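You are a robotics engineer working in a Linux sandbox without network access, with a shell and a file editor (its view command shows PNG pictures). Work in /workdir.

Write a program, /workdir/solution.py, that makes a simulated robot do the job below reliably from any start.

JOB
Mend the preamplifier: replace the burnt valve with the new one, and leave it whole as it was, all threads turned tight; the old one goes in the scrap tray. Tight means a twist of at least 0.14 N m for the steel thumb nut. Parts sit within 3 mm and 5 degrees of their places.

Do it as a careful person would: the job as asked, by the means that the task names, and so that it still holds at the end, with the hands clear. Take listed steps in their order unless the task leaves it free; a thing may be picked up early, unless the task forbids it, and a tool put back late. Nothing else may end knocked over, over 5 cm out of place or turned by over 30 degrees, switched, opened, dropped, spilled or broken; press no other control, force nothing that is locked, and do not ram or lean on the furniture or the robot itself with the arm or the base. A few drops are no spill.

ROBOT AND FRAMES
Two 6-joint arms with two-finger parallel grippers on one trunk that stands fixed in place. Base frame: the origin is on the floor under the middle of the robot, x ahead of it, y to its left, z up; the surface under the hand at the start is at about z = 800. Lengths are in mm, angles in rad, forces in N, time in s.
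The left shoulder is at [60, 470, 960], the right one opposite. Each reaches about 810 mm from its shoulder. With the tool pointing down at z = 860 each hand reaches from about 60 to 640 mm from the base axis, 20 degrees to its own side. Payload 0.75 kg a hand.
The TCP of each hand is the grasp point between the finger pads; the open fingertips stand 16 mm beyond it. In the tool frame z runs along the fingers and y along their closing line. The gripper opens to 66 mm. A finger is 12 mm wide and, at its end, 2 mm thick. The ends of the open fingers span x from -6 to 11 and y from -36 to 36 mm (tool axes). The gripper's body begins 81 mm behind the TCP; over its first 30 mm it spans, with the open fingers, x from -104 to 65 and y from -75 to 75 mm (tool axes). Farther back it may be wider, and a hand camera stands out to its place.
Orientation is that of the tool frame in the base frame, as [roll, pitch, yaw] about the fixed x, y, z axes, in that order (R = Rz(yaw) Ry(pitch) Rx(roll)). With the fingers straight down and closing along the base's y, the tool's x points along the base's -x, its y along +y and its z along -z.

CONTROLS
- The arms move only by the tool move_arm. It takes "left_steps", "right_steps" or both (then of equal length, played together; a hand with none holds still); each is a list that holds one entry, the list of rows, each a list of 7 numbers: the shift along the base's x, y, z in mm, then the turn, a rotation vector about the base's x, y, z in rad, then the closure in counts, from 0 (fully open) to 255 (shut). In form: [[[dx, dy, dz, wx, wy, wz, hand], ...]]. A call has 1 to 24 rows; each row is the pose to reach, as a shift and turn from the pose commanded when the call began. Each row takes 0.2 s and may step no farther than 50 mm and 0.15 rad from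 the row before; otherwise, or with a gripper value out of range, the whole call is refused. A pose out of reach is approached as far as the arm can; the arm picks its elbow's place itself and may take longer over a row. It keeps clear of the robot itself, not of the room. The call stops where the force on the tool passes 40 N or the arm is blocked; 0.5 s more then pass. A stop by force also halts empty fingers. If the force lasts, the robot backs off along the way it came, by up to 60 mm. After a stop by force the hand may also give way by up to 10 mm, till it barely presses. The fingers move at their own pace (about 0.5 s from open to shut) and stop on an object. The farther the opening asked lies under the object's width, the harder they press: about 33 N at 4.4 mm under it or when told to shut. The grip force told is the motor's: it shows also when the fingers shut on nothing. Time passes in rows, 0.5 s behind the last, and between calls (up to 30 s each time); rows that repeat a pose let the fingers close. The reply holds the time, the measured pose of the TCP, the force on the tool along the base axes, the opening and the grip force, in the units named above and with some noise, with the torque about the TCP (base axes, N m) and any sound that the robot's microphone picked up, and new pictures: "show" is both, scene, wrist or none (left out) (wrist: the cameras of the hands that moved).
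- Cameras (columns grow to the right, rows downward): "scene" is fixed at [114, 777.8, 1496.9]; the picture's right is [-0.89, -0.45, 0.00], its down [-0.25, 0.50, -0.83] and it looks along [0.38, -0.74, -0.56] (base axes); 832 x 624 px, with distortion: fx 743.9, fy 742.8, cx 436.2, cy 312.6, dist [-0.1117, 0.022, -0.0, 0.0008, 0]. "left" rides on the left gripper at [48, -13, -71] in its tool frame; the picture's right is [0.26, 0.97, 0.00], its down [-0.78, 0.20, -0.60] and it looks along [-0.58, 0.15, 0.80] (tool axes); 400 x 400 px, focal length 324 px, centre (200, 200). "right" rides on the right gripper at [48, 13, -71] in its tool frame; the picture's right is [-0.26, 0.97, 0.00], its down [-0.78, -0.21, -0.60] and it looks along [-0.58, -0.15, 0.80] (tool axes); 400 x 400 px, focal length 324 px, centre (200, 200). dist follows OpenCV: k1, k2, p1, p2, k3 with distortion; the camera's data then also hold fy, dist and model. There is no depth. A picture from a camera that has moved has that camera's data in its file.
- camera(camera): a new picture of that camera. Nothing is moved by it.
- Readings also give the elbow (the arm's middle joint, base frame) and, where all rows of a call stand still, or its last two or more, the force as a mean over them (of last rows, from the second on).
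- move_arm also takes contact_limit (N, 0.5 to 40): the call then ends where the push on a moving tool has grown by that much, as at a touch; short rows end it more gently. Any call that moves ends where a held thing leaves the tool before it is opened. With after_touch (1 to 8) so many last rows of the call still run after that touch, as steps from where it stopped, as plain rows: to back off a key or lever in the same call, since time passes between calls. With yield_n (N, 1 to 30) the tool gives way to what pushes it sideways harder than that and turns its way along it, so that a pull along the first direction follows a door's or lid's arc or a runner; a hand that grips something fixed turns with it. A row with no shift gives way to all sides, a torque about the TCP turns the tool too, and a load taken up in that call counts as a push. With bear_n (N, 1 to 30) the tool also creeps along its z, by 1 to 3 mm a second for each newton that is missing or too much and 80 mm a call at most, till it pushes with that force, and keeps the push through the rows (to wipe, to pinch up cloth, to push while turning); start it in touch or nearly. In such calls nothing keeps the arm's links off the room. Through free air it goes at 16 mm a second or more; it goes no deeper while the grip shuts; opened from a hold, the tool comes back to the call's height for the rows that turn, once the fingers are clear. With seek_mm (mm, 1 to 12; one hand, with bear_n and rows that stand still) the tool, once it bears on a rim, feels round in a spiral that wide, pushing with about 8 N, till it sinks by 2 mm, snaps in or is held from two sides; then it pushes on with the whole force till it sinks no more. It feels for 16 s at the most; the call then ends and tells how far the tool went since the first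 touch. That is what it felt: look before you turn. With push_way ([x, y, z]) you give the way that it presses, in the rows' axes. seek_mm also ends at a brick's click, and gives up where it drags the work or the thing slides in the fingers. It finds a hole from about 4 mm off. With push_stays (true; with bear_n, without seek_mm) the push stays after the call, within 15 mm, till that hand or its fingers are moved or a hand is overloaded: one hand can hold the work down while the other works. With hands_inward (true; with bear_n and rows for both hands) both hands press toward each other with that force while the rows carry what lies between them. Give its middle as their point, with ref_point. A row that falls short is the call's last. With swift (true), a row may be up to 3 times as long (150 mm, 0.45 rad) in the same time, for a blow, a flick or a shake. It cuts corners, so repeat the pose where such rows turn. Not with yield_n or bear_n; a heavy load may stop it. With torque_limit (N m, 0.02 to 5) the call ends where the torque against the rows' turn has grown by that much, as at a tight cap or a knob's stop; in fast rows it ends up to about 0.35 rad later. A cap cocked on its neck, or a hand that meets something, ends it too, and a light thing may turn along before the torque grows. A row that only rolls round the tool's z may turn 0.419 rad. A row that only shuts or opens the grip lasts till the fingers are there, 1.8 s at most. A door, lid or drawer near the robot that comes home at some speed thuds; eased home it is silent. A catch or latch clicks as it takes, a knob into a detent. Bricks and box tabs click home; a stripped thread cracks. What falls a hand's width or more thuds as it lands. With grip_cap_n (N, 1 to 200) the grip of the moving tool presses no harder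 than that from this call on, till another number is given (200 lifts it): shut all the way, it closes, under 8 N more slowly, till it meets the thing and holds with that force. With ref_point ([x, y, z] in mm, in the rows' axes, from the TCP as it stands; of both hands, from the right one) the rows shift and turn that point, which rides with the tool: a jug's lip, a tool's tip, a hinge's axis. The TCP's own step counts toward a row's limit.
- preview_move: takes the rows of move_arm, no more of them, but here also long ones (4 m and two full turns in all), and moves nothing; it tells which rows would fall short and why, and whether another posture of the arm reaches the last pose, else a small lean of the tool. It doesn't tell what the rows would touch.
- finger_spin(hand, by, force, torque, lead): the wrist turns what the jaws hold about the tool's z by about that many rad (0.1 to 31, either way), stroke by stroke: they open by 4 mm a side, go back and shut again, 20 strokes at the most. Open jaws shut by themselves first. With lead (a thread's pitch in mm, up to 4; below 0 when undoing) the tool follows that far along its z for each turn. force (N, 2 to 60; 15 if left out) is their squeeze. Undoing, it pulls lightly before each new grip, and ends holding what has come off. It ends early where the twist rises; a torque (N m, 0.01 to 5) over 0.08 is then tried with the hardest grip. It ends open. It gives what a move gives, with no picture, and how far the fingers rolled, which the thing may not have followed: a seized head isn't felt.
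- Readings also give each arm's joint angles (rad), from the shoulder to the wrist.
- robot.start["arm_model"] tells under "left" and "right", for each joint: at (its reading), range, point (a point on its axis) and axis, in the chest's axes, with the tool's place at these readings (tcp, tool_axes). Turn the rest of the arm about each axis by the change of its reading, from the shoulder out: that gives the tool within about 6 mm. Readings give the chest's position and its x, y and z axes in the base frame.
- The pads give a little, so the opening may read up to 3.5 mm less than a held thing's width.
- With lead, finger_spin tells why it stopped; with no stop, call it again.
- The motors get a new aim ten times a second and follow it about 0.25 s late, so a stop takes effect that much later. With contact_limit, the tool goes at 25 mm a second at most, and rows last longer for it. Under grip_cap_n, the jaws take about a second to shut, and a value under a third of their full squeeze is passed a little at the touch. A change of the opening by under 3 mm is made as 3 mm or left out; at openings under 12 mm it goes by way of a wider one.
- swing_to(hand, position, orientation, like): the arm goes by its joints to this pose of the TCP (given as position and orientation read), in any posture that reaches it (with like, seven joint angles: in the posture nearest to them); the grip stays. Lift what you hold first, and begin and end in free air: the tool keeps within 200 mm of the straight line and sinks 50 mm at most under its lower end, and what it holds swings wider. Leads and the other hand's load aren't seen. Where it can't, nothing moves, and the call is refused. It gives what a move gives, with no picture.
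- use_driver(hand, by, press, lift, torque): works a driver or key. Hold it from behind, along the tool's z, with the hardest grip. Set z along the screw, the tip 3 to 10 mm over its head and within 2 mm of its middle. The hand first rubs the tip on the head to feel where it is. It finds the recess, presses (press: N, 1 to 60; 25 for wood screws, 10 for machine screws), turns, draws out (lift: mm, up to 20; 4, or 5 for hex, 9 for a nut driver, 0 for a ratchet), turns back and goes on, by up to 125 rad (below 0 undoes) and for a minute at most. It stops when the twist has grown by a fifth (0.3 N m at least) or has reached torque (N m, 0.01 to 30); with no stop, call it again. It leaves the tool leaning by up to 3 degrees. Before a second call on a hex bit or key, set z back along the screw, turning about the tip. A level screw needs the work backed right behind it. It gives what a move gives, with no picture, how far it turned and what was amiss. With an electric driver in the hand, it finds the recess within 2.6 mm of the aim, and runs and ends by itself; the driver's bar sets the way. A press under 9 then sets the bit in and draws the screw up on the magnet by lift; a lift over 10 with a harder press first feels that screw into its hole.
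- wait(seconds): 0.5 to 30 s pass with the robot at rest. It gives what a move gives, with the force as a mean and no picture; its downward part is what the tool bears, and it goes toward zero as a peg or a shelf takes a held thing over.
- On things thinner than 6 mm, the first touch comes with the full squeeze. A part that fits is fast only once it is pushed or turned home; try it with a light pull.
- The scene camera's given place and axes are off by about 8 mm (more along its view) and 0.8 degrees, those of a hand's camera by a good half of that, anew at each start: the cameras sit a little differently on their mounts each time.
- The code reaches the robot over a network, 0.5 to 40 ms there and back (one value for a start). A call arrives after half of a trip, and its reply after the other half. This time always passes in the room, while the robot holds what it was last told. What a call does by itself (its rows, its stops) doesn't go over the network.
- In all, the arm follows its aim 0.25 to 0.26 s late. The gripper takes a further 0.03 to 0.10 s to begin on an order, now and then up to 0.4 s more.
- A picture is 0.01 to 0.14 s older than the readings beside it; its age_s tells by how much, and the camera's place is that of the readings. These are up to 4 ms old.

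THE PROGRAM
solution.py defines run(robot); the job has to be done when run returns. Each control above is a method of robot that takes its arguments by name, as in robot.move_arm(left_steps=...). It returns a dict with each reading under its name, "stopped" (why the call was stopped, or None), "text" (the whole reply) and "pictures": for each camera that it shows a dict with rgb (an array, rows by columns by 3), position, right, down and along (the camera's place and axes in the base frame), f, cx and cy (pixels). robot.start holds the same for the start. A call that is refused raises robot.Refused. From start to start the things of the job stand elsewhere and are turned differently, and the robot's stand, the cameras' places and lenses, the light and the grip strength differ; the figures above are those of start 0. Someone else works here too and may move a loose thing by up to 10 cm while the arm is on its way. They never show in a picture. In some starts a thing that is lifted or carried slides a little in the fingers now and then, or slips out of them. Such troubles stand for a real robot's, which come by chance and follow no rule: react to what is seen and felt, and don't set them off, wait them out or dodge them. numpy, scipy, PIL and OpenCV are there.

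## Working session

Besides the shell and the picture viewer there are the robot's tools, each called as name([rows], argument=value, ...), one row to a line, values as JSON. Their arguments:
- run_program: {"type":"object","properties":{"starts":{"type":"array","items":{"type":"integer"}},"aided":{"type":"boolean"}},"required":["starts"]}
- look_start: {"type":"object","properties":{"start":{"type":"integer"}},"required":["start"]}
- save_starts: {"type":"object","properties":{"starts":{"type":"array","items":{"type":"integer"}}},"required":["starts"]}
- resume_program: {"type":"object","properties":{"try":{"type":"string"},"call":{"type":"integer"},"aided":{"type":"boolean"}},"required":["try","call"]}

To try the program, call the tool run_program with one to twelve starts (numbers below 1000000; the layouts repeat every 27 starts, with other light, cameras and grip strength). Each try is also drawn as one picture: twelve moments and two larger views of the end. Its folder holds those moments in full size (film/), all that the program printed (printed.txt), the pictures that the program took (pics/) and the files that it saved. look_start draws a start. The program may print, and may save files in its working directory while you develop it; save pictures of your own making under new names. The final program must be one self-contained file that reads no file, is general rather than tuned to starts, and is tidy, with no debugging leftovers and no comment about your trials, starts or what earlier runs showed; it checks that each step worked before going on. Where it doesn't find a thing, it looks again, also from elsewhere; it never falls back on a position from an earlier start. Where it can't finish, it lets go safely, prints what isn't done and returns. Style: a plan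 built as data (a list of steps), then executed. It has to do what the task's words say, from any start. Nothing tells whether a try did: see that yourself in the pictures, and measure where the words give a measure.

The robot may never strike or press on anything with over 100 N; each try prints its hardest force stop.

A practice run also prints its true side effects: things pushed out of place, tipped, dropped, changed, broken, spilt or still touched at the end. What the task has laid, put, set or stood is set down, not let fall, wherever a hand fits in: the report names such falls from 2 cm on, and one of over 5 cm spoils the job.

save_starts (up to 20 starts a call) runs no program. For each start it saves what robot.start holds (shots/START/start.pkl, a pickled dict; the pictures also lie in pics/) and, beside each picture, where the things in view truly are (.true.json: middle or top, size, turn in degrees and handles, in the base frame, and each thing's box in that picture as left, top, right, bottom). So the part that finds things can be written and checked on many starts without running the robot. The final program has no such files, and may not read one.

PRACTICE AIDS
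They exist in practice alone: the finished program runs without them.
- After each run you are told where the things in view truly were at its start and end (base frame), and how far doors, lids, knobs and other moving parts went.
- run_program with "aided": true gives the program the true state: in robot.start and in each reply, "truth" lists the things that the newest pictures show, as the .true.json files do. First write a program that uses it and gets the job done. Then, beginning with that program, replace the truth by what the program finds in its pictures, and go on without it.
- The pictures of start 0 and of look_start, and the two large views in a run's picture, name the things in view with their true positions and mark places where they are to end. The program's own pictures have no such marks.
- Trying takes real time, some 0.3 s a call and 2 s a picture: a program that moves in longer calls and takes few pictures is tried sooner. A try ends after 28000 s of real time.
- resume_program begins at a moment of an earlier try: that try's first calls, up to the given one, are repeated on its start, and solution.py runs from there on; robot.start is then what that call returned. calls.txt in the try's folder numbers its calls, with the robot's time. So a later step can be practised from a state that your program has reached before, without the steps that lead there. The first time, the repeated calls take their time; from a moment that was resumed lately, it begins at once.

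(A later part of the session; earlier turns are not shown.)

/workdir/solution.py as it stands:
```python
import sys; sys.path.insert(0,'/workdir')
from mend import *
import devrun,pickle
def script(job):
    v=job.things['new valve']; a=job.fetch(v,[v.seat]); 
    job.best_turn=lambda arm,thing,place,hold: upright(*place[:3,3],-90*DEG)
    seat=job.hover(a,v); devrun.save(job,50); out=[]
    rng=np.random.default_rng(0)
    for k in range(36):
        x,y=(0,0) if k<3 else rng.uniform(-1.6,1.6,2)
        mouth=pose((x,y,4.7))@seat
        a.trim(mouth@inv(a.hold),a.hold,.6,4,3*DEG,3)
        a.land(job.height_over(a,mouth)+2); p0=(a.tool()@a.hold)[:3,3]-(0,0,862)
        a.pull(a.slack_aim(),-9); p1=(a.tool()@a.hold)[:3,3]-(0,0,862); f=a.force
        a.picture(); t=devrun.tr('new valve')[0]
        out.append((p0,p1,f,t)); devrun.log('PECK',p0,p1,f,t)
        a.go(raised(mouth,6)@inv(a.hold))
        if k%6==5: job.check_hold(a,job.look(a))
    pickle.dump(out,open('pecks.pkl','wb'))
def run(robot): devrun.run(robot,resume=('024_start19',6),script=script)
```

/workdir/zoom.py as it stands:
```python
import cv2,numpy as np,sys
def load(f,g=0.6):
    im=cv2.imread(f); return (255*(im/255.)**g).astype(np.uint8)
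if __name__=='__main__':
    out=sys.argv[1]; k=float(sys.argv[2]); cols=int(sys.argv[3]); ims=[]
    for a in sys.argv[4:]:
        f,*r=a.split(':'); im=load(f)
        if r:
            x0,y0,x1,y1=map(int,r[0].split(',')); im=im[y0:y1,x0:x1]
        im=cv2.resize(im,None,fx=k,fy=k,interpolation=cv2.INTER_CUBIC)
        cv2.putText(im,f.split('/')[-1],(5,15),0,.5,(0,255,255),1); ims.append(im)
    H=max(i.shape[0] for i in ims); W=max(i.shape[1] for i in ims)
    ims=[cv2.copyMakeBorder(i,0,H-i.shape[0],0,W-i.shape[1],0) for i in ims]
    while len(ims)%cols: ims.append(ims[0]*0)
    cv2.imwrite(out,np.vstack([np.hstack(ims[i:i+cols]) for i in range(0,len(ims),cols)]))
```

```bash
cd /workdir; sed -i 's/; devrun.save(job,50); out=\[\]/; del job.best_turn; devrun.save(job,50); out=[]/' solution.py; cut -c1-170 runs/026_start19/trace.txt | head -20
```

```text
 274   445   thing 0.76 91 [ 1.5  0.9 -0.2 -0.  -0.  -0. ]
 276   447   thing 0.69 98 [-0.2 -0.2  0.3 -0.   0.   0. ]
 278   449   trim [ -1.3   2.5 -11.7   0.9   0.3  -0. ] -> [-0.6  0.7  0.1 -0.1 -0.2 -0.1] 2 True
 281   452   shut new valve left pinch [ -79.  -209.6  841.5] yaw -60 tilt 0 [-0.6  0.5  0.5] 19.1 
 281   452   take new valve left pinch [ -79.  -209.6  841.5] yaw -60 tilt 0 [-0.6  0.5  0.5] 19.1 [([310.0, -45.0, 846.0], 90.0, 0)]
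 282   453   lift new valve left pinch [ -79.7 -208.3  855.6] yaw -60 tilt 0 [-0.5 -0.4 -6.5] 19.1 
 285   460   sight left 0.6 78 [ 0.3  0.1 -0.2  0.   0.   0.1] at [ -0.2   0.2 920.9]
 285   460   thing 0.42 66 [ 0.2  0.   0.2 -0.   0.1  0. ]
 287   462   sight left 0.6 49 [ 0.4 -0.1 -0.5  0.  -0.  -0.1] at [  0.1  -0.6 906. ]
 287   462   thing 0.45 66 [ 0.4  0.   0.9 -0.   0.3  0. ]
 287   462   hover new valve left pinch [  0.1   2.1 896.9] yaw -90 tilt 0 [ 1.6 -1.5  3.9] 19.1 
 287   462 Traceback (most recent call last):
  File "/workdir/devrun.py", line 104, in run
    if script: script(job); index=until=-1
               ~~~~~~^^^^^
  File "solution.py", line 7, in script
    seat=job.hover(a,v); devrun.save(job,50); out=[]
                         ~~~~~~~~~~~^^^^^^^^
  File "/workdir/devrun.py", line 90, in save
    pickle.dump((P.n,index,job),open(f'state_{index}.pkl','wb'))
```

resume_program(try="024_start19", call=270, aided=true)

```text
start 19: the program ran to its end; ended at 686 s after 252 calls; force stops 0; side effects: new valve is still touched; picture: runs/027_start19/film.png
truly, at the start (base frame, mm): valve guard middle [390.0, 165.0, 933.0], turned -90.0 degrees; tall valve middle [390.0, 215.0, 898.0], turned -90.0 degrees; tall valve middle [390.0, 115.0, 898.0], turned -90.0 degrees; new valve middle [310.0, -45.0, 846.0], turned 90.0 degrees; screening can middle [390.0, 165.0, 891.0], turned -90.0 degrees; steel thumb nut middle [390.0, 255.0, 949.0], turned -90.0 degrees; steel thumb nut middle [390.0, 75.0, 949.0], turned -90.0 degrees; burnt valve middle [390.0, 165.0, 889.0], turned -90.0 degrees; scrap tray top [440.0, -55.0, 819.0], turned 90.0 degrees; preamplifier chassis middle [414.0, 165.0, 884.0], turned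 -90.0 degrees; repair board middle [380.0, 195.0, 813.0], turned -90.0 degrees; scrap tray middle [440.0, -55.0, 828.0], turned 90.0 degrees; preamplifier leaflet middle [630.0, 330.0, 933.0], turned -90.0 degrees
truly, at the end (base frame, mm): valve guard middle [407.0, 414.0, 823.0], turned -91.0 degrees; tall valve middle [388.0, 215.0, 898.0], turned -90.0 degrees; tall valve middle [388.0, 115.0, 898.0], turned -90.0 degrees; new valve middle [387.0, 166.0, 899.0], turned 62.0 degrees; screening can middle [289.0, 475.0, 845.0], turned -31.0 degrees; steel thumb nut middle [291.0, 355.0, 822.0], turned 37.0 degrees; steel thumb nut middle [294.0, 416.0, 822.0], turned 5.0 degrees; burnt valve middle [441.0, -50.0, 829.0], turned -33.0 degrees; scrap tray top [440.0, -55.0, 819.0], turned 90.0 degrees; preamplifier chassis middle [413.0, 165.0, 884.0], turned -90.0 degrees; repair board middle [380.0, 195.0, 813.0], turned -90.0 degrees; scrap tray middle [440.0, -55.0, 828.0], turned 90.0 degrees; preamplifier leaflet middle [630.0, 330.0, 933.0], turned -90.0 degrees; map sheet middle [350.0, -530.0, 800.0], its own corners [[455.0, -381.0, 800.0], [245.0, -381.0, 800.0], [245.0, -678.0, 800.0], [455.0, -678.0, 800.0]], 100% lying open; box tag middle [600.0, -410.0, 800.0], turned -86.0 degrees; box tag middle [600.0, -485.0, 800.0], turned -95.0 degrees
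DONE
calls 522 time 686.1 real 501
```

```bash
cd /workdir; grep -E "PECK|sight|thing" runs/027_start19/trace.txt | cut -c12-140
```

```text
  thing 0.73 91 [ 1.6  0.8 -0.1  0.   0.   0. ]
  thing 0.68 96 [-0.3 -0.   0.3 -0.   0.   0. ]
  sight left 0.66 76 [ 0.   0.5  0.4 -0.  -0.   0.1] at [ -0.2   1.1 921.5]
  thing 0.41 66 [ 0.1  0.   0.3  0.  -0.1  0. ]
  sight left 0.58 50 [ 0.   0.  -0.3  0.   0.   0.1] at [  0.4   0.5 907.6]
  thing 0.39 66 [ 0.3  0.   0.7 -0.   0.   0. ]
PECK [ 0.9 -0.5  7.7] [ 1.1 -0.5  7.7] [ 5.2 -5.6 14.7] ([390.0, 164.0, 896.0], 60.0, 1)
PECK [-0.6  0.1  6. ] [-0.6  0.2  4.7] [ 2.4 -2.8 10.9] ([388.0, 164.0, 892.0], 60.0, 1)
PECK [-0.6 -0.2  6.1] [-0.6  0.2  4.7] [ 3.9 -3.  14.4] ([388.0, 164.0, 893.0], 61.0, 2)
PECK [-0.5  0.   5.9] [-0.5  0.1  4.7] [-2.3  2.3 11.4] ([388.0, 164.0, 893.0], 61.0, 2)
PECK [-0.7 -0.1  5.5] [-0.6  0.   5. ] [ 3.5 -3.8 12.3] ([388.0, 164.0, 893.0], 60.0, 2)
PECK [-0.5  0.   6.5] [-0.5 -0.   6. ] [ 1.7 -1.8 11.7] ([389.0, 164.0, 894.0], 61.0, 1)
  sight left 0.6 46 [-0.1  0.  -0.2  0.   0.   0. ] at [  0.7  -0.1 903.8]
  thing 0.46 67 [ 0.   0.   0.1 -0.   0.1 -0. ]
PECK [1.3 0.1 7.6] [1.3 0.1 7.7] [-2.5  1.6 11.7] ([390.0, 165.0, 896.0], 61.0, 1)
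PECK [1.7 1.4 7.6] [1.8 1.3 7.6] [ 4.1 -2.9 16.3] ([391.0, 165.0, 896.0], 61.0, 2)
PECK [1.5 0.2 7.6] [1.5 0.2 7.6] [ 2.2 -2.4 16.3] ([390.0, 164.0, 896.0], 61.0, 2)
PECK [ 2.6 -4.7  7.4] [ 2.7 -4.9  7.3] [ 2.5 -1.5 12.2] ([392.0, 160.0, 896.0], 60.0, 1)
PECK [ 1.7 -1.8  7.6] [ 1.7 -1.7  7.5] [ 6.8 -5.6 12.5] ([390.0, 163.0, 896.0], 60.0, 1)
PECK [2.  0.  7.7] [2.2 0.  7.7] [ 1.7 -2.2 13. ] ([391.0, 164.0, 896.0], 61.0, 2)
  sight left 0.6 45 [-0.  -0.  -0.1  0.   0.   0. ] at [  1.4   0.2 901.9]
  thing 0.48 67 [ 0.   0.   0.2 -0.   0.4  0. ]
PECK [-0.7 -0.2  6.2] [-0.6 -0.2  5.7] [ 0.8 -0.9 11. ] ([389.0, 164.0, 894.0], 61.0, 2)
PECK [-1.2 -2.   7.4] [-1.  -2.1  7.4] [ 0.   0.2 11.6] ([388.0, 162.0, 896.0], 61.0, 2)
PECK [ 1.  -0.4  7.2] [ 1.1 -0.3  7.1] [ 0.7 -0.1 13.1] ([390.0, 164.0, 896.0], 61.0, 4)
PECK [ 1.4 -1.   7.5] [ 1.4 -1.   7.5] [-1.4  1.5 13.2] ([390.0, 163.0, 896.0], 61.0, 4)
PECK [2.8 0.6 7.4] [2.9 0.6 7.3] [-2.6  1.6 10.1] ([392.0, 165.0, 896.0], 61.0, 3)
PECK [ 1.7 -0.2  7.4] [ 1.7 -0.1  7.3] [ 2.5 -3.1 13.4] ([391.0, 164.0, 896.0], 61.0, 4)
  sight left 0.55 46 [0. 0. 0. 0. 0. 0.] at [  1.5  -0.7 904.1]
  sight left 0.56 57 [ 0.8 -2.3 -0.1  0.   0.  -0.5] at [  2.3  -3.  904. ]
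  thing 0.49 65 [-0.3  0.  -0.4 -0.  -0.1 -0. ]
PECK [ 0.8 -0.6  6.9] [ 0.7 -0.6  6.8] [ 3.2 -3.5 11.6] ([389.0, 166.0, 895.0], 61.0, 4)
PECK [-0.6  0.7  6.8] [-0.5  0.6  6.8] [ 5.7 -5.7 14. ] ([388.0, 167.0, 895.0], 61.0, 4)
PECK [ 1.  -0.6  6.7] [ 1.  -0.6  6.8] [ 0.2 -0.5 10.8] ([389.0, 166.0, 895.0], 61.0, 4)
PECK [-0.3  1.5  6.9] [-0.3  1.6  6.8] [ 0.6 -2.1 11.9] ([388.0, 168.0, 895.0], 62.0, 4)
PECK [ 2.3 -0.7  6.9] [ 2.3 -0.8  6.8] [ 1.1 -1.3 12.8] ([391.0, 165.0, 896.0], 61.0, 4)
PECK [ 1.6 -1.6  6.8] [ 1.6 -1.5  6.7] [-3.6  3.2 10.9] ([390.0, 165.0, 896.0], 62.0, 4)
  sight left 0.57 51 [ 0.1 -0.1 -0.   0.  -0.  -0. ] at [  0.1  -3.5 901.5]
  thing 0.43 66 [ 0.3  0.   0.6 -0.   0.4  0. ]
PECK [ 1.  -1.2  6.4] [ 1.2 -1.1  6.4] [ 6.5 -4.9 14.9] ([389.0, 165.0, 895.0], 61.0, 3)
PECK [-0.3  1.1  6.7] [-0.3  1.1  6.9] [ 6.5 -6.1 13.9] ([388.0, 168.0, 895.0], 61.0, 3)
PECK [0.4 0.4 6.7] [0.5 0.4 6.7] [ 6.3 -5.7 15.1] ([388.0, 167.0, 895.0], 61.0, 3)
PECK [-1.3  0.9  6.4] [-1.2  1.   6.5] [ 5.3 -5.9 13.6] ([387.0, 167.0, 896.0], 61.0, 3)
PECK [ 2.9 -1.6  6.8] [ 3.  -1.5  6.7] [ 1.6 -1.8 15.8] ([391.0, 165.0, 896.0], 61.0, 3)
PECK [ 2.2 -1.3  6.6] [ 2.4 -1.2  6.6] [ 3.6 -3.7 15.2] ([390.0, 165.0, 896.0], 61.0, 3)
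  sight left 0.58 55 [-0.1 -0.1 -0.2  0.   0.   0. ] at [  1.6  -3.1 903.2]
  thing 0.45 66 [0.3 0.  0.6 0.  0.5 0. ]
PECK [-0.3 -2.8  5.4] [ 0.1 -2.9  4.3] [ 8.  -6.7 12.9] ([388.0, 164.0, 893.0], 62.0, 2)
PECK [ 0.6 -0.4  6.2] [ 0.7 -0.4  6.2] [ 4.2 -3.7 14. ] ([389.0, 166.0, 895.0], 62.0, 3)
PECK [-0.1 -2.9  5.5] [ 0.2 -2.9  4.6] [-2.2  1.4  9.9] ([388.0, 164.0, 894.0], 61.0, 2)
PECK [-0.2 -1.1  6. ] [-0.2 -1.1  5.9] [-4.2  4.2 12. ] ([388.0, 165.0, 895.0], 62.0, 3)
PECK [ 0.2 -0.5  6.2] [ 0.3 -0.4  6.2] [ 7.5 -6.  13.3] ([389.0, 166.0, 895.0], 61.0, 3)
PECK [-0.7  0.5  6.3] [-0.5  0.4  6.2] [ 3.7 -3.5 16.3] ([388.0, 167.0, 895.0], 62.0, 3)
  sight left 0.7 49 [-0.  -0.1 -0.1  0.   0.   0. ] at [ -1.2  -1.4 902.3]
  thing 0.42 65 [ 0.5 -0.   0.9  0.   0.1 -0. ]
```

```bash
cd /workdir; cat runs/024_start24/trace.txt | head -4; ls runs/024_start24/pics/*png; python3 zoom.py v/a.png 0.8 3 $(ls runs/024_start24/pics/*_right.png | tail -3)
```

```text
   0     0 STEP 0 find_work amplifier
   6     3   mount [-1.8  1.   8.4  0.3 -0.3 -0.5]
  12     6 MISHAP the right camera does not show the fingers clearly
  12     6 Traceback (most recent call last):
runs/024_start24/pics/000_left.png
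runs/024_start24/pics/000_right.png
runs/024_start24/pics/000_scene.png
runs/024_start24/pics/002_left.png
runs/024_start24/pics/004_left.png
runs/024_start24/pics/006_left.png
runs/024_start24/pics/008_right.png
runs/024_start24/pics/011_right.png
runs/024_start24/pics/013_right.png
```

View /workdir/v/a.png

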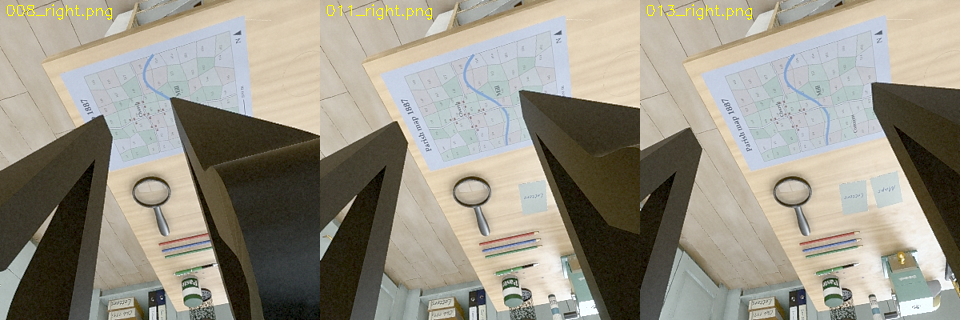

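```bash
cd /workdir; cat src/10_geometry.py src/20_shapes.py; cat build.sh; cat devrun.py; cat ed.py
```

```text
"""Mend the preamplifier: change its burnt valve and put every part back.

Places are given in the amplifier's frame: the origin is on the floor under the
middle socket, x runs from the front panel to the back, y to the left, z up (mm).
Each arm learns where it is in that frame from the edges that its camera sees.
"""
from dataclasses import dataclass
from itertools import product

import cv2
import numpy as np
from numpy.linalg import inv, norm, solve
from scipy.spatial.transform import Rotation

PLAN = [
    ("find_work", "amplifier"),
    ("take_off", "left nut"),
    ("take_off", "right nut"),
    ("take_off", "guard"),
    ("take_off", "can"),
    ("scrap", "burnt valve"),
    ("put_on", "new valve"),
    ("put_on", "can"),
    ("put_on", "guard"),
    ("put_on", "left nut"),
    ("put_on", "right nut"),
    ("inspect", "amplifier"),
]
ATTEMPTS = 6
DEG = np.pi / 180


class Mishap(Exception):
    """A step did not work out; it is begun anew from what can be seen."""


# ---------------------------------------------------------------- poses

def turned(vector):
    return Rotation.from_rotvec(vector).as_matrix()


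def pose(position=(0, 0, 0), rotation=np.eye(3)):
    frame = np.eye(4)
    frame[:3, :3], frame[:3, 3] = rotation, position
    return frame


def upright(x=0, y=0, z=0, yaw=0):
    return pose((x, y, z), turned((0, 0, yaw)))


def raised(frame, by):
    return pose((0, 0, by)) @ frame


def nudged(frame, step):
    """The frame shifted by step[:3] and turned on the spot by step[3:]."""
    return pose(frame[:3, 3] + step[:3], turned(step[3:]) @ frame[:3, :3])


def between(to, start):
    """The step that nudges `start` onto `to`."""
    turn = Rotation.from_matrix(to[:3, :3] @ start[:3, :3].T).as_rotvec()
    return np.r_[to[:3, 3] - start[:3, 3], turn]


def about(point, turn):
    rotation = turned(turn)
    return pose(point - rotation @ point, rotation)


def moved(frame, points):
    return np.asarray(points) @ frame[:3, :3].T + frame[:3, 3]


def unit(vectors):
    return vectors / np.maximum(norm(vectors, axis=-1, keepdims=True), 1e-9)


def heading(vector):
    return np.arctan2(vector[1], vector[0])


def slopes(function, size, step=1e-5):
    """The Jacobian of a function at zero."""
    origin = function(np.zeros(size))
    return np.stack([(function(step * way) - origin) / step for way in np.eye(size)], -1)


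def spread(*sigmas):
    return np.diag(np.concatenate([np.atleast_1d(sigma) for sigma in sigmas]) ** 2.0)


# ---------------------------------------------------------------- shapes

BOARD = 815.0
ANY = np.zeros(3)
BLUER = np.array([-1, 0, 1]) / np.sqrt(2)
LIGHTER = np.ones(3) / np.sqrt(3)


class Shape:
    """Edges to look for, and upright boxes and cylinders that hide or obstruct."""

    def __init__(self):
        self.edges = np.zeros((0, 9))       # point, direction, change of colour across it
        self.boxes = np.zeros((0, 6))       # low corner, high corner
        self.cylinders = np.zeros((0, 6))   # x, y, radius, bottom, top, points on each flank
        self.domes = np.zeros((0, 5))       # x, y, z of the base, radius, height

    def add(self, points, ways, change):
        rows = np.hstack(np.broadcast_arrays(points, ways, change))
        self.edges = np.vstack([self.edges, rows])

    def line(self, start, end, count, change=ANY):
        start, end = np.array(start, float), np.array(end, float)
        parts = (np.arange(count)[:, None] + 0.5) / count
        self.add(start + parts * (end - start), unit(end - start), change)

    def ring(self, x, y, z, radius, count=40, change=ANY):
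        angles = np.arange(count) * 2 * np.pi / count
        out = np.c_[np.cos(angles), np.sin(angles), 0 * angles]
        self.add((x, y, z) + radius * out, np.cross((0, 0, 1), out), change)

    def box(self, xs, ys, zs):
        self.boxes = np.vstack([self.boxes, np.sort([xs, ys, zs]).T.ravel()])

    def cylinder(self, x, y, radius, bottom, top, flank=0):
        self.cylinders = np.vstack([self.cylinders, (x, y, radius, bottom, top, flank)])

    def dome(self, x, y, z, radius, height):
        self.domes = np.vstack([self.domes, (x, y, z, radius, height)])

    def include(self, other, frame):
        """Add another shape that stands square to this one."""
        self.add(moved(frame, other.edges[:, :3]), other.edges[:, 3:6] @ frame[:3, :3].T, other.edges[:, 6:])
        for box in other.boxes:
            self.box(*moved(frame, box.reshape(2, 3)).T)
        for x, y, radius, bottom, top, flank in other.cylinders:
            x, y, z = moved(frame, (x, y, 0))
            self.cylinder(x, y, radius, bottom + z, top + z, flank)
        for dome in other.domes:
            self.dome(*moved(frame, dome[:3]), *dome[3:])
        return self

    def edges_from(self, eye):
        """The edges, with the outlines of cylinders and domes as seen from the eye."""
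        seen = Shape()
        for x, y, radius, bottom, top, count in self.cylinders[self.cylinders[:, 5] > 0]:
            way = eye[:2] - (x, y)
            half = np.arccos(min(1, radius / max(norm(way), 1e-6)))
            for angle in (heading(way) - half, heading(way) + half):
                spot = (x + radius * np.cos(angle), y + radius * np.sin(angle))
                seen.line((*spot, bottom), (*spot, top), int(count))
        angles = (np.arange(20)[:, None] + 0.5) * np.pi / 20
        for *centre, radius, height in self.domes:
            scale = np.array([radius, radius, height])
            way = (eye - centre) / scale
            sight, depth = unit(way), 1 / max(norm(way), 1.01)
            aside = unit(np.cross((1e-6, 0, 1), sight))
            halves = ((np.cross(aside, (0, 0, 1)), 0), (np.cross(sight, aside), depth))   # near base, far limb
            for out, inset in halves:
                arc = inset * sight + np.sqrt(1 - inset ** 2) * (np.cos(angles) * aside + np.sin(angles) * out)
                seen.add(centre + scale * arc, unit(scale * (np.cos(angles) * out - np.sin(angles) * aside)), ANY)
        return np.vstack([self.edges, seen.edges])

    def hides(self, points, eye, slack=0.25):
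        """Which points have a solid between them and the eye."""
        start, ray = points[:, None], (eye - points)[:, None] + 1e-9
        near = (self.boxes[:, :3] + slack - start) / ray
        far = (self.boxes[:, 3:] - slack - start) / ray
        enter, leave = np.minimum(near, far).max(-1), np.maximum(near, far).min(-1)
        hidden = (np.maximum(enter, 0) < np.minimum(leave, 1)).any(1)
        offset = start[..., :2] - self.cylinders[:, :2]
        a, b = (ray[..., :2] ** 2).sum(-1), (offset * ray[..., :2]).sum(-1)
        c = (offset ** 2).sum(-1) - (self.cylinders[:, 2] - slack) ** 2
        root = np.sqrt(np.maximum(b * b - a * c, 0))
        near = (self.cylinders[:, 3] + slack - start[..., 2]) / ray[..., 2]
        far = (self.cylinders[:, 4] - slack - start[..., 2]) / ray[..., 2]
        enter = np.maximum((-b - root) / a, np.minimum(near, far))
        leave = np.minimum((-b + root) / a, np.maximum(near, far))
        return hidden | (np.maximum(enter, 0) < np.minimum(leave, 1)).any(1)

    def gaps(self, points):
        """For each solid, how near the points come to it or to the space under it."""
        flat, z = points[:, None, :2], points[:, None, 2]
        beside = np.maximum(self.boxes[:, :2] - flat, flat - self.boxes[:, 3:5])
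        aside = np.hstack([norm(np.maximum(beside, 0), axis=-1),
                           norm(flat - self.cylinders[:, :2], axis=-1) - self.cylinders[:, 2]])
        above = z - np.r_[self.boxes[:, 5], self.cylinders[:, 4]]
        return np.hypot(np.maximum(aside, 0), np.maximum(above, 0)).min(0)


def chassis_shape():
    shape, plate, cheek = Shape(), 859.4, 860.5
    shape.box((-44, 105), (-110, 110), (BOARD, plate))
    shape.line((-44, 110, plate), (-44, -110, plate), 90, BLUER)
    shape.line((105, -110, plate), (105, 110, plate), 70, BLUER)
    shape.box((61, 102), (-42, 42), (plate, 909))                       # transformer
    shape.cylinder(0, 0, 11.65, plate, 866.7)                           # socket
    shape.ring(0, 0, 866.7, 11.65)
    shape.ring(0, 0, 866.7, 6.45, 30)
    for side in (-1, 1):
        inner, outer = 110 * side, 119.8 * side
        shape.box((-46, 106.5), (inner, outer), (BOARD, cheek))         # wooden cheek
        shape.line((-44, inner, cheek), (105, inner, cheek), 60, -side * BLUER)
        shape.line((-46, outer, cheek), (106.5, outer, cheek), 60)
        shape.line((-46, outer, BOARD), (106.5, outer, BOARD), 30)
        for x, y in ((-46, inner), (-46, outer), (106.5, outer)):
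            shape.line((x, y, BOARD + 3), (x, y, cheek - 2), 14)
        shape.box((-57, -44), (66 * side, 86 * side), (829, 849))       # knob
        shape.cylinder(80.5, 78 * side, 13.3, plate, 901.8)             # capacitor
        shape.ring(80.5, 78 * side, 901.8, 13.3, 32)
        shape.cylinder(0, 90 * side, 4.6, plate, 940, 20)               # post and its stud
        shape.cylinder(0, 90 * side, 2.5, 940, 953)
        for radius, top in ((10.7, 922), (8, 929), (4, 933)):           # tall valve
            shape.cylinder(0, 50 * side, radius, plate, top)
    return shape


def guard_shape():
    shape, top = Shape(), 16.8
    for side in (-1, 1):
        shape.box((75 * side, 105 * side), (-25.9, 25.9), (top - 1.5, top))
        shape.box((-75, 75), (23 * side, 26 * side), (0.5, top))
        shape.line((105 * side, -25.9, top), (105 * side, 25.9, top), 20)
        shape.line((75 * side, -23, top), (75 * side, 23, top), 16)
        shape.line((-105, 25.9 * side, top), (105, 25.9 * side, top), 64)
        shape.line((-75, 26 * side, 0.5), (75, 26 * side, 0.5), 50)
    for x in 13.2 * np.arange(-5, 6):
        shape.box((x - 3, x + 3), (-23, 23), (15.5, 17))
        for side in (-3, 3):
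            shape.line((x + side, -23, 17), (x + side, 23, 17), 5)
    return shape


def nut_shape():
    shape = Shape()
    shape.cylinder(0, 0, 10.8, 4, 14, 5)
    shape.ring(0, 0, 14, 10.8)
    shape.ring(0, 0, 4, 10.9)
    shape.ring(0, 0, 14, 2.65, 14)
    return shape


def can_shape():
    shape = Shape()
    shape.cylinder(0, 0, 14.2, 0, 60, 16)
    shape.ring(0, 0, 60, 14.2)
    shape.ring(0, 0, 60, 5.9, 20)
    shape.ring(0, 0, 0, 14.2)
    return shape


def valve_shape(clear):
    shape = Shape()
    shape.ring(0, 0, 8.9, 10.2, 36)                 # foot of the glass
    shape.cylinder(0, 0, 2, 44, 53)                 # pip
    if clear:
        shape.cylinder(0, 0, 9.3, 43.8, 44.7)       # silvered cap
        shape.ring(0, 0, 44.3, 9.45, 44)
        shape.cylinder(0, 0, 4, 9, 44)              # electrodes and their lower disc
        shape.ring(0, 0, 15.3, 9.1, 36)
    else:
        shape.cylinder(0, 0, 10.2, 8.9, 43, 14)
        shape.dome(0, 0, 43, 10.2, 6)
    return shape


def holder_shape():
    shape = Shape()
    shape.cylinder(0, 0, 19.9, 0, 12)
    shape.ring(0, 0, 12, 19.9, 60)
    shape.ring(0, 0, 0, 19.9, 60)
    return shape


def tray_shape():
    shape = Shape()
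    for side in (-1, 1):
        shape.box((52 * side, 55 * side), (-42.5, 42.5), (0, 26))
        shape.box((-55, 55), (39.5 * side, 42.5 * side), (0, 26))
    return shape


def leaflet_shape():
    shape = Shape()
    shape.box((0, 150), (-215, 215), (0, 250))
    return shape


@dataclass
class Kind:
    """What the hand has to know of a part; heights count from its foot."""
    shape: Shape
    fixing: str     # "thread", "plug" or "rest"
    height: float
    pinch: float    # height at which the pads take it
    width: float    # the gripper's reading when it holds the part
    opening: float  # the gripper's opening on the way to and from it
    draw: float     # how far it has to move straight up to get clear of its seat
    mouth: float    # height over its seat at which the close fit begins
    round: bool = True


NUT = Kind(nut_shape(), "thread", 14, 12, 20.2, 31, 11, 11)
GUARD = Kind(guard_shape(), "rest", 17, 12, 51.2, 66, 13, 12.7, round=False)
CAN = Kind(can_shape(), "plug", 60, 46, 27.1, 44, 55, 5.7)
OLD_VALVE = Kind(valve_shape(clear=False), "plug", 53, 34, 19.1, 34, 7, 4.7)
NEW_VALVE = Kind(valve_shape(clear=True), "plug", 53, 21, 19.1, 30, 7, 4.7)


@dataclass
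class Thing:
    name: str
    shape: Shape
    place: np.ndarray
    state: str = "loose"        # or "mounted", "held", "scrapped"
    kind: Kind = None
    seat: np.ndarray = None     # where a part belongs


def things_of_the_job():
    def part(name, kind, seat):
        return Thing(name, kind.shape, seat, "mounted", kind, seat)

    socket = upright(0, 0, 862)
    things = [
        Thing("amplifier", chassis_shape(), upright(), "mounted"),
        part("left nut", NUT, upright(0, 90, 942)),
        part("right nut", NUT, upright(0, -90, 942)),
        part("guard", GUARD, upright(0, 0, 925, -np.pi / 2)),
        part("can", CAN, upright(0, 0, 861)),
        part("burnt valve", OLD_VALVE, socket),
        Thing("new valve", NEW_VALVE.shape, upright(-80, -210, BOARD + 5), "loose", NEW_VALVE, socket),
        Thing("holder", holder_shape(), upright(-80, -210, BOARD)),
        Thing("leaflet", leaflet_shape(), upright(143, 165, BOARD)),
    ]
    return {thing.name: thing for thing in things}


#!/bin/bash
cd /workdir && cat src/[0-9]*.py > mend.py && python3 -m py_compile mend.py
"""Dev harness: traces the job, saves overlays and per-step states."""
import sys,pickle,os,time,traceback
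import numpy as np,cv2
import mend as M
np.set_printoptions(precision=1,suppress=True,linewidth=220)
def six(d): return np.round(d*[1,1,1,57.3,57.3,57.3],1)
class Proxy:
    def __init__(s,robot,n=0): s._r=robot; s.n=n; s.start=robot.start; s.Refused=robot.Refused; s.last=robot.start; s.truth={}; s.pics=0
    def __getattr__(s,k):
        f=getattr(s._r,k)
        def g(**kw):
            s.n+=1; r=f(**kw); s.last={**s.last,**{k:v for k,v in r.items() if k!='pictures' or v}}
            if 'truth' in r and r.get('pictures'): s.truth=r['truth']
            for l in r['text'].split('\n'):
                if l.startswith(('heard','stopped')): log('   !',l[:170])
            return r
        return g
LOG=open('trace.txt','w'); P=None; JOB=None
def log(*a):
    print(f"{P.n if P else 0:4d} {P.last['time_s'] if P else 0:5.0f}",*a,file=LOG,flush=True)
def overlay(view,shape,cam,tag):
    im=cv2.resize((255*(np.clip(np.exp(view.tone)-25,0,255)[...,::-1]/255.)**.65).astype(np.uint8),None,fx=2,fy=2,interpolation=cv2.INTER_CUBIC)
    o=M.Outline(view,shape,cam)
    if o.count:
        off,w=o.offsets(2)
        for p,d,ww in zip(o.pixels,off,w): cv2.circle(im,tuple(np.round(p*32-8).astype(int)),16,(0,255,0) if ww>0 and abs(d)<1 else (0,0,255),-1,cv2.LINE_AA,4)
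    os.makedirs('ov',exist_ok=True); cv2.imwrite(f'ov/{P.n:04d}_{tag}.jpg',im,[1,85])
def tr(name):
    """True pose of the named thing relative to the chassis' socket (aided runs)."""
    T=P.truth if isinstance(P.truth,list) else P.truth.get('things',[])
    key={'left nut':'steel thumb nut','right nut':'steel thumb nut','guard':'valve guard','can':'screening can','tray':'scrap tray'}.get(name,name)
    return [(t['centre'],t['yaw'],t['tilt']) for t in T if t['name']==key and 'centre' in t]
def wrap(cls,name,after):
    f=getattr(cls,name)
    def g(*a,**k):
        pre=after(None,a,k,True); r=f(*a,**k); after(r,a,k,False,pre); return r
    setattr(cls,name,g)
def hooks():
    def sight(r,a,k,first,pre=None):
        if first: return a[0].tool()
        log('  sight',a[0].side,round(r.support,2),r.count,six(M.between(a[0].tool(),pre)),'at',a[0].tool()[:3,3]); overlay(a[1],a[2],r.frame,'amp')
        pickle.dump(dict(n=P.n,side=a[0].side,cam=a[0].camera(),fit=r,hidden=np.packbits(a[1].hidden),pic=P.last['pictures'][a[0].side],mounted=[t.name for t in JOB.things.values() if t.state=='mounted']),open(f'ov/{P.n:04d}.amp','wb'))
    wrap(M.Arm,'sight',sight)
    def thing(r,a,k,first,pre=None):
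        if first: return
        d=M.between(M.inv(a[3])@r.frame,np.eye(4)); log('  thing',round(r.support,2),r.count,six(d)); overlay(a[0],a[1],M.inv(r.frame)@a[2],'thing')
        pickle.dump((P.n,a[2],a[3],r.frame,JOB.busy[0].side,float(JOB.busy[0].width),JOB.busy[0].mount,JOB.busy[0].held is not None,len(a[1].edges),P.last['pictures'],P.truth),open(f'ov/{P.n:04d}.pkl','wb'))
    wrap(M,'fit_thing',thing)
    def trim(r,a,k,first,pre=None):
        pt=a[2] if len(a)>2 else M.PINCH; e=six(M.between(a[0].tool()@pt,a[1]@pt))
        if first: return e,P.n
        if P.n>pre[1] and k.get('yaw_tolerance')!=1: log('  trim',pre[0],'->',e,P.n-pre[1],r)
    wrap(M.Arm,'trim',trim)
    def follow(r,a,k,first,pre=None):
        if first: return a[0].aim.copy(),a[0].joints.copy()
        arm=a[0]; pickle.dump(dict(n=P.n,side=arm.side,path=np.array(a[1]),aim0=pre[0],q0=pre[1],aim=arm.aim,q=arm.joints,load=arm.load(),held=arm.held and arm.held.name),open('follow.pkl','ab'))
    wrap(M.Arm,'follow',follow)
    def send(r,a,k,first,pre=None):
        if first: return a[0].aim.copy(),a[0].joints.copy()
        arm=a[0]; pickle.dump(dict(n=P.n,side=arm.side,aims=np.array(a[1]),aim0=pre[0],q0=pre[1],aim=arm.aim,q=arm.joints,load=arm.load(),stop=r,width=float(arm.width),t=P.last['time_s']),open('send.pkl','ab'))
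    wrap(M.Arm,'send',send)
    def pull(r,a,k,first,pre=None):
        if not first: log('  pull',a[2],(a[0].tool()@M.PINCH)[:3,3],a[0].force,a[0].width)
    wrap(M.Arm,'pull',pull)
    def roll(r,a,k,first,pre=None):
        if not first and a[2]==0: log('  roll',round(a[1],3),(a[0].tool()@M.PINCH)[:3,3],a[0].force,'twist',round(a[0].twist(),2),a[0].width,'q6',round(a[0].joints[5],3))
    wrap(M.Arm,'roll',roll)
    def land(r,a,k,first,pre=None):
        if not first: log('  land',round(a[1],1),six(M.between(a[0].tool()@a[0].hold,a[0].held.seat))[:3],a[0].force)
    wrap(M.Arm,'land',land)
    def mount(r,a,k,first,pre=None):
        if first: return a[0].mount
        log('  mount',six(M.between(a[0].mount,pre)))
    wrap(M.Arm,'fit_mount',mount)
    for n in 'take shut lift release set_down unscrew unplug hover lay_on plug_in screw_on tighten'.split():
        def step(r,a,k,first,pre=None,n=n):
            arm,t=a[1],a[2]
            if not first: log(' ',n,t.name,arm.side,'pinch',(arm.tool()@M.PINCH)[:3,3],'yaw',round(M.heading(-arm.tool()[:,0])*57.3),'tilt',round(np.degrees(np.arccos(-(arm.tool()@M.PINCH)[2,2]))),arm.force,arm.width,tr(t.name) if n in('set_down','take') else '')
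        wrap(M.Job,n,step)
    def tray(r,a,k,first,pre=None):
        if not first: log('  tray',r[1],None if r[0] is None else (r[0][:3,3],round(M.heading(r[0][:,0])*57.3)),tr('tray'))
    wrap(M,'red_tray',tray)
    init=M.Mishap.__init__
    def mishap(s,*a): init(s,*a); log('MISHAP',*a); print('mishap',P.n,*a)
    M.Mishap.__init__=mishap
def save(job,index):
    for a in job.arms: a.robot=None
    keep=[a.reply for a in job.arms]
    for a in job.arms: a.reply={'text':'','stopped':None}
    pickle.dump((P.n,index,job),open(f'state_{index}.pkl','wb'))
    for a,k in zip(job.arms,keep): a.robot=P; a.reply=k
def run(robot,resume=None,until=99,script=None):
    global P,JOB
    hooks(); index=0
    if resume:
        n,index,job=pickle.load(open(f'/workdir/runs/{resume[0]}/state_{resume[1]}.pkl','rb')); P=Proxy(robot,n)
        for a in job.arms: a.robot=P
        for t in job.things.values():
            if t.kind: t.kind=M.things_of_the_job()[t.name].kind; t.shape=t.kind.shape
        job.things['amplifier'].shape=M.chassis_shape()
    else: P=Proxy(robot); job=M.Job(P)
    JOB=job; t0=time.time()
    try:
        if script: script(job); index=until=-1
        for i in range(index,min(until,len(M.PLAN))):
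            save(job,i); log('STEP',i,*M.PLAN[i])
            if not job.attempt(*M.PLAN[i]):
                print('NOT DONE',M.PLAN[i]); job.give_up(); break
        else: save(job,99); print('DONE')
    except Exception: print(traceback.format_exc()[-200:]); log(traceback.format_exc())
    print('calls',P.n,'time',P.last['time_s'],'real',round(time.time()-t0))
def sub(p,a,b):
    import glob
    p=glob.glob(f'/workdir/src/{p}*.py')[0] if p.isdigit() else p
    s=open(p).read(); assert s.count(a)==1,(p,a,s.count(a)); open(p,'w').write(s.replace(a,b))
def block(p,start,end,new):
    """Replace from the line holding `start` up to (not including) `end`."""
    import glob
    p=glob.glob(f'/workdir/src/{p}*.py')[0]; s=open(p).read(); assert s.count(start)==1,(start,s.count(start))
    i=s.index(start); j=s.index(end,i+len(start)) if end else len(s); open(p,'w').write(s[:i]+new+s[j:])
```

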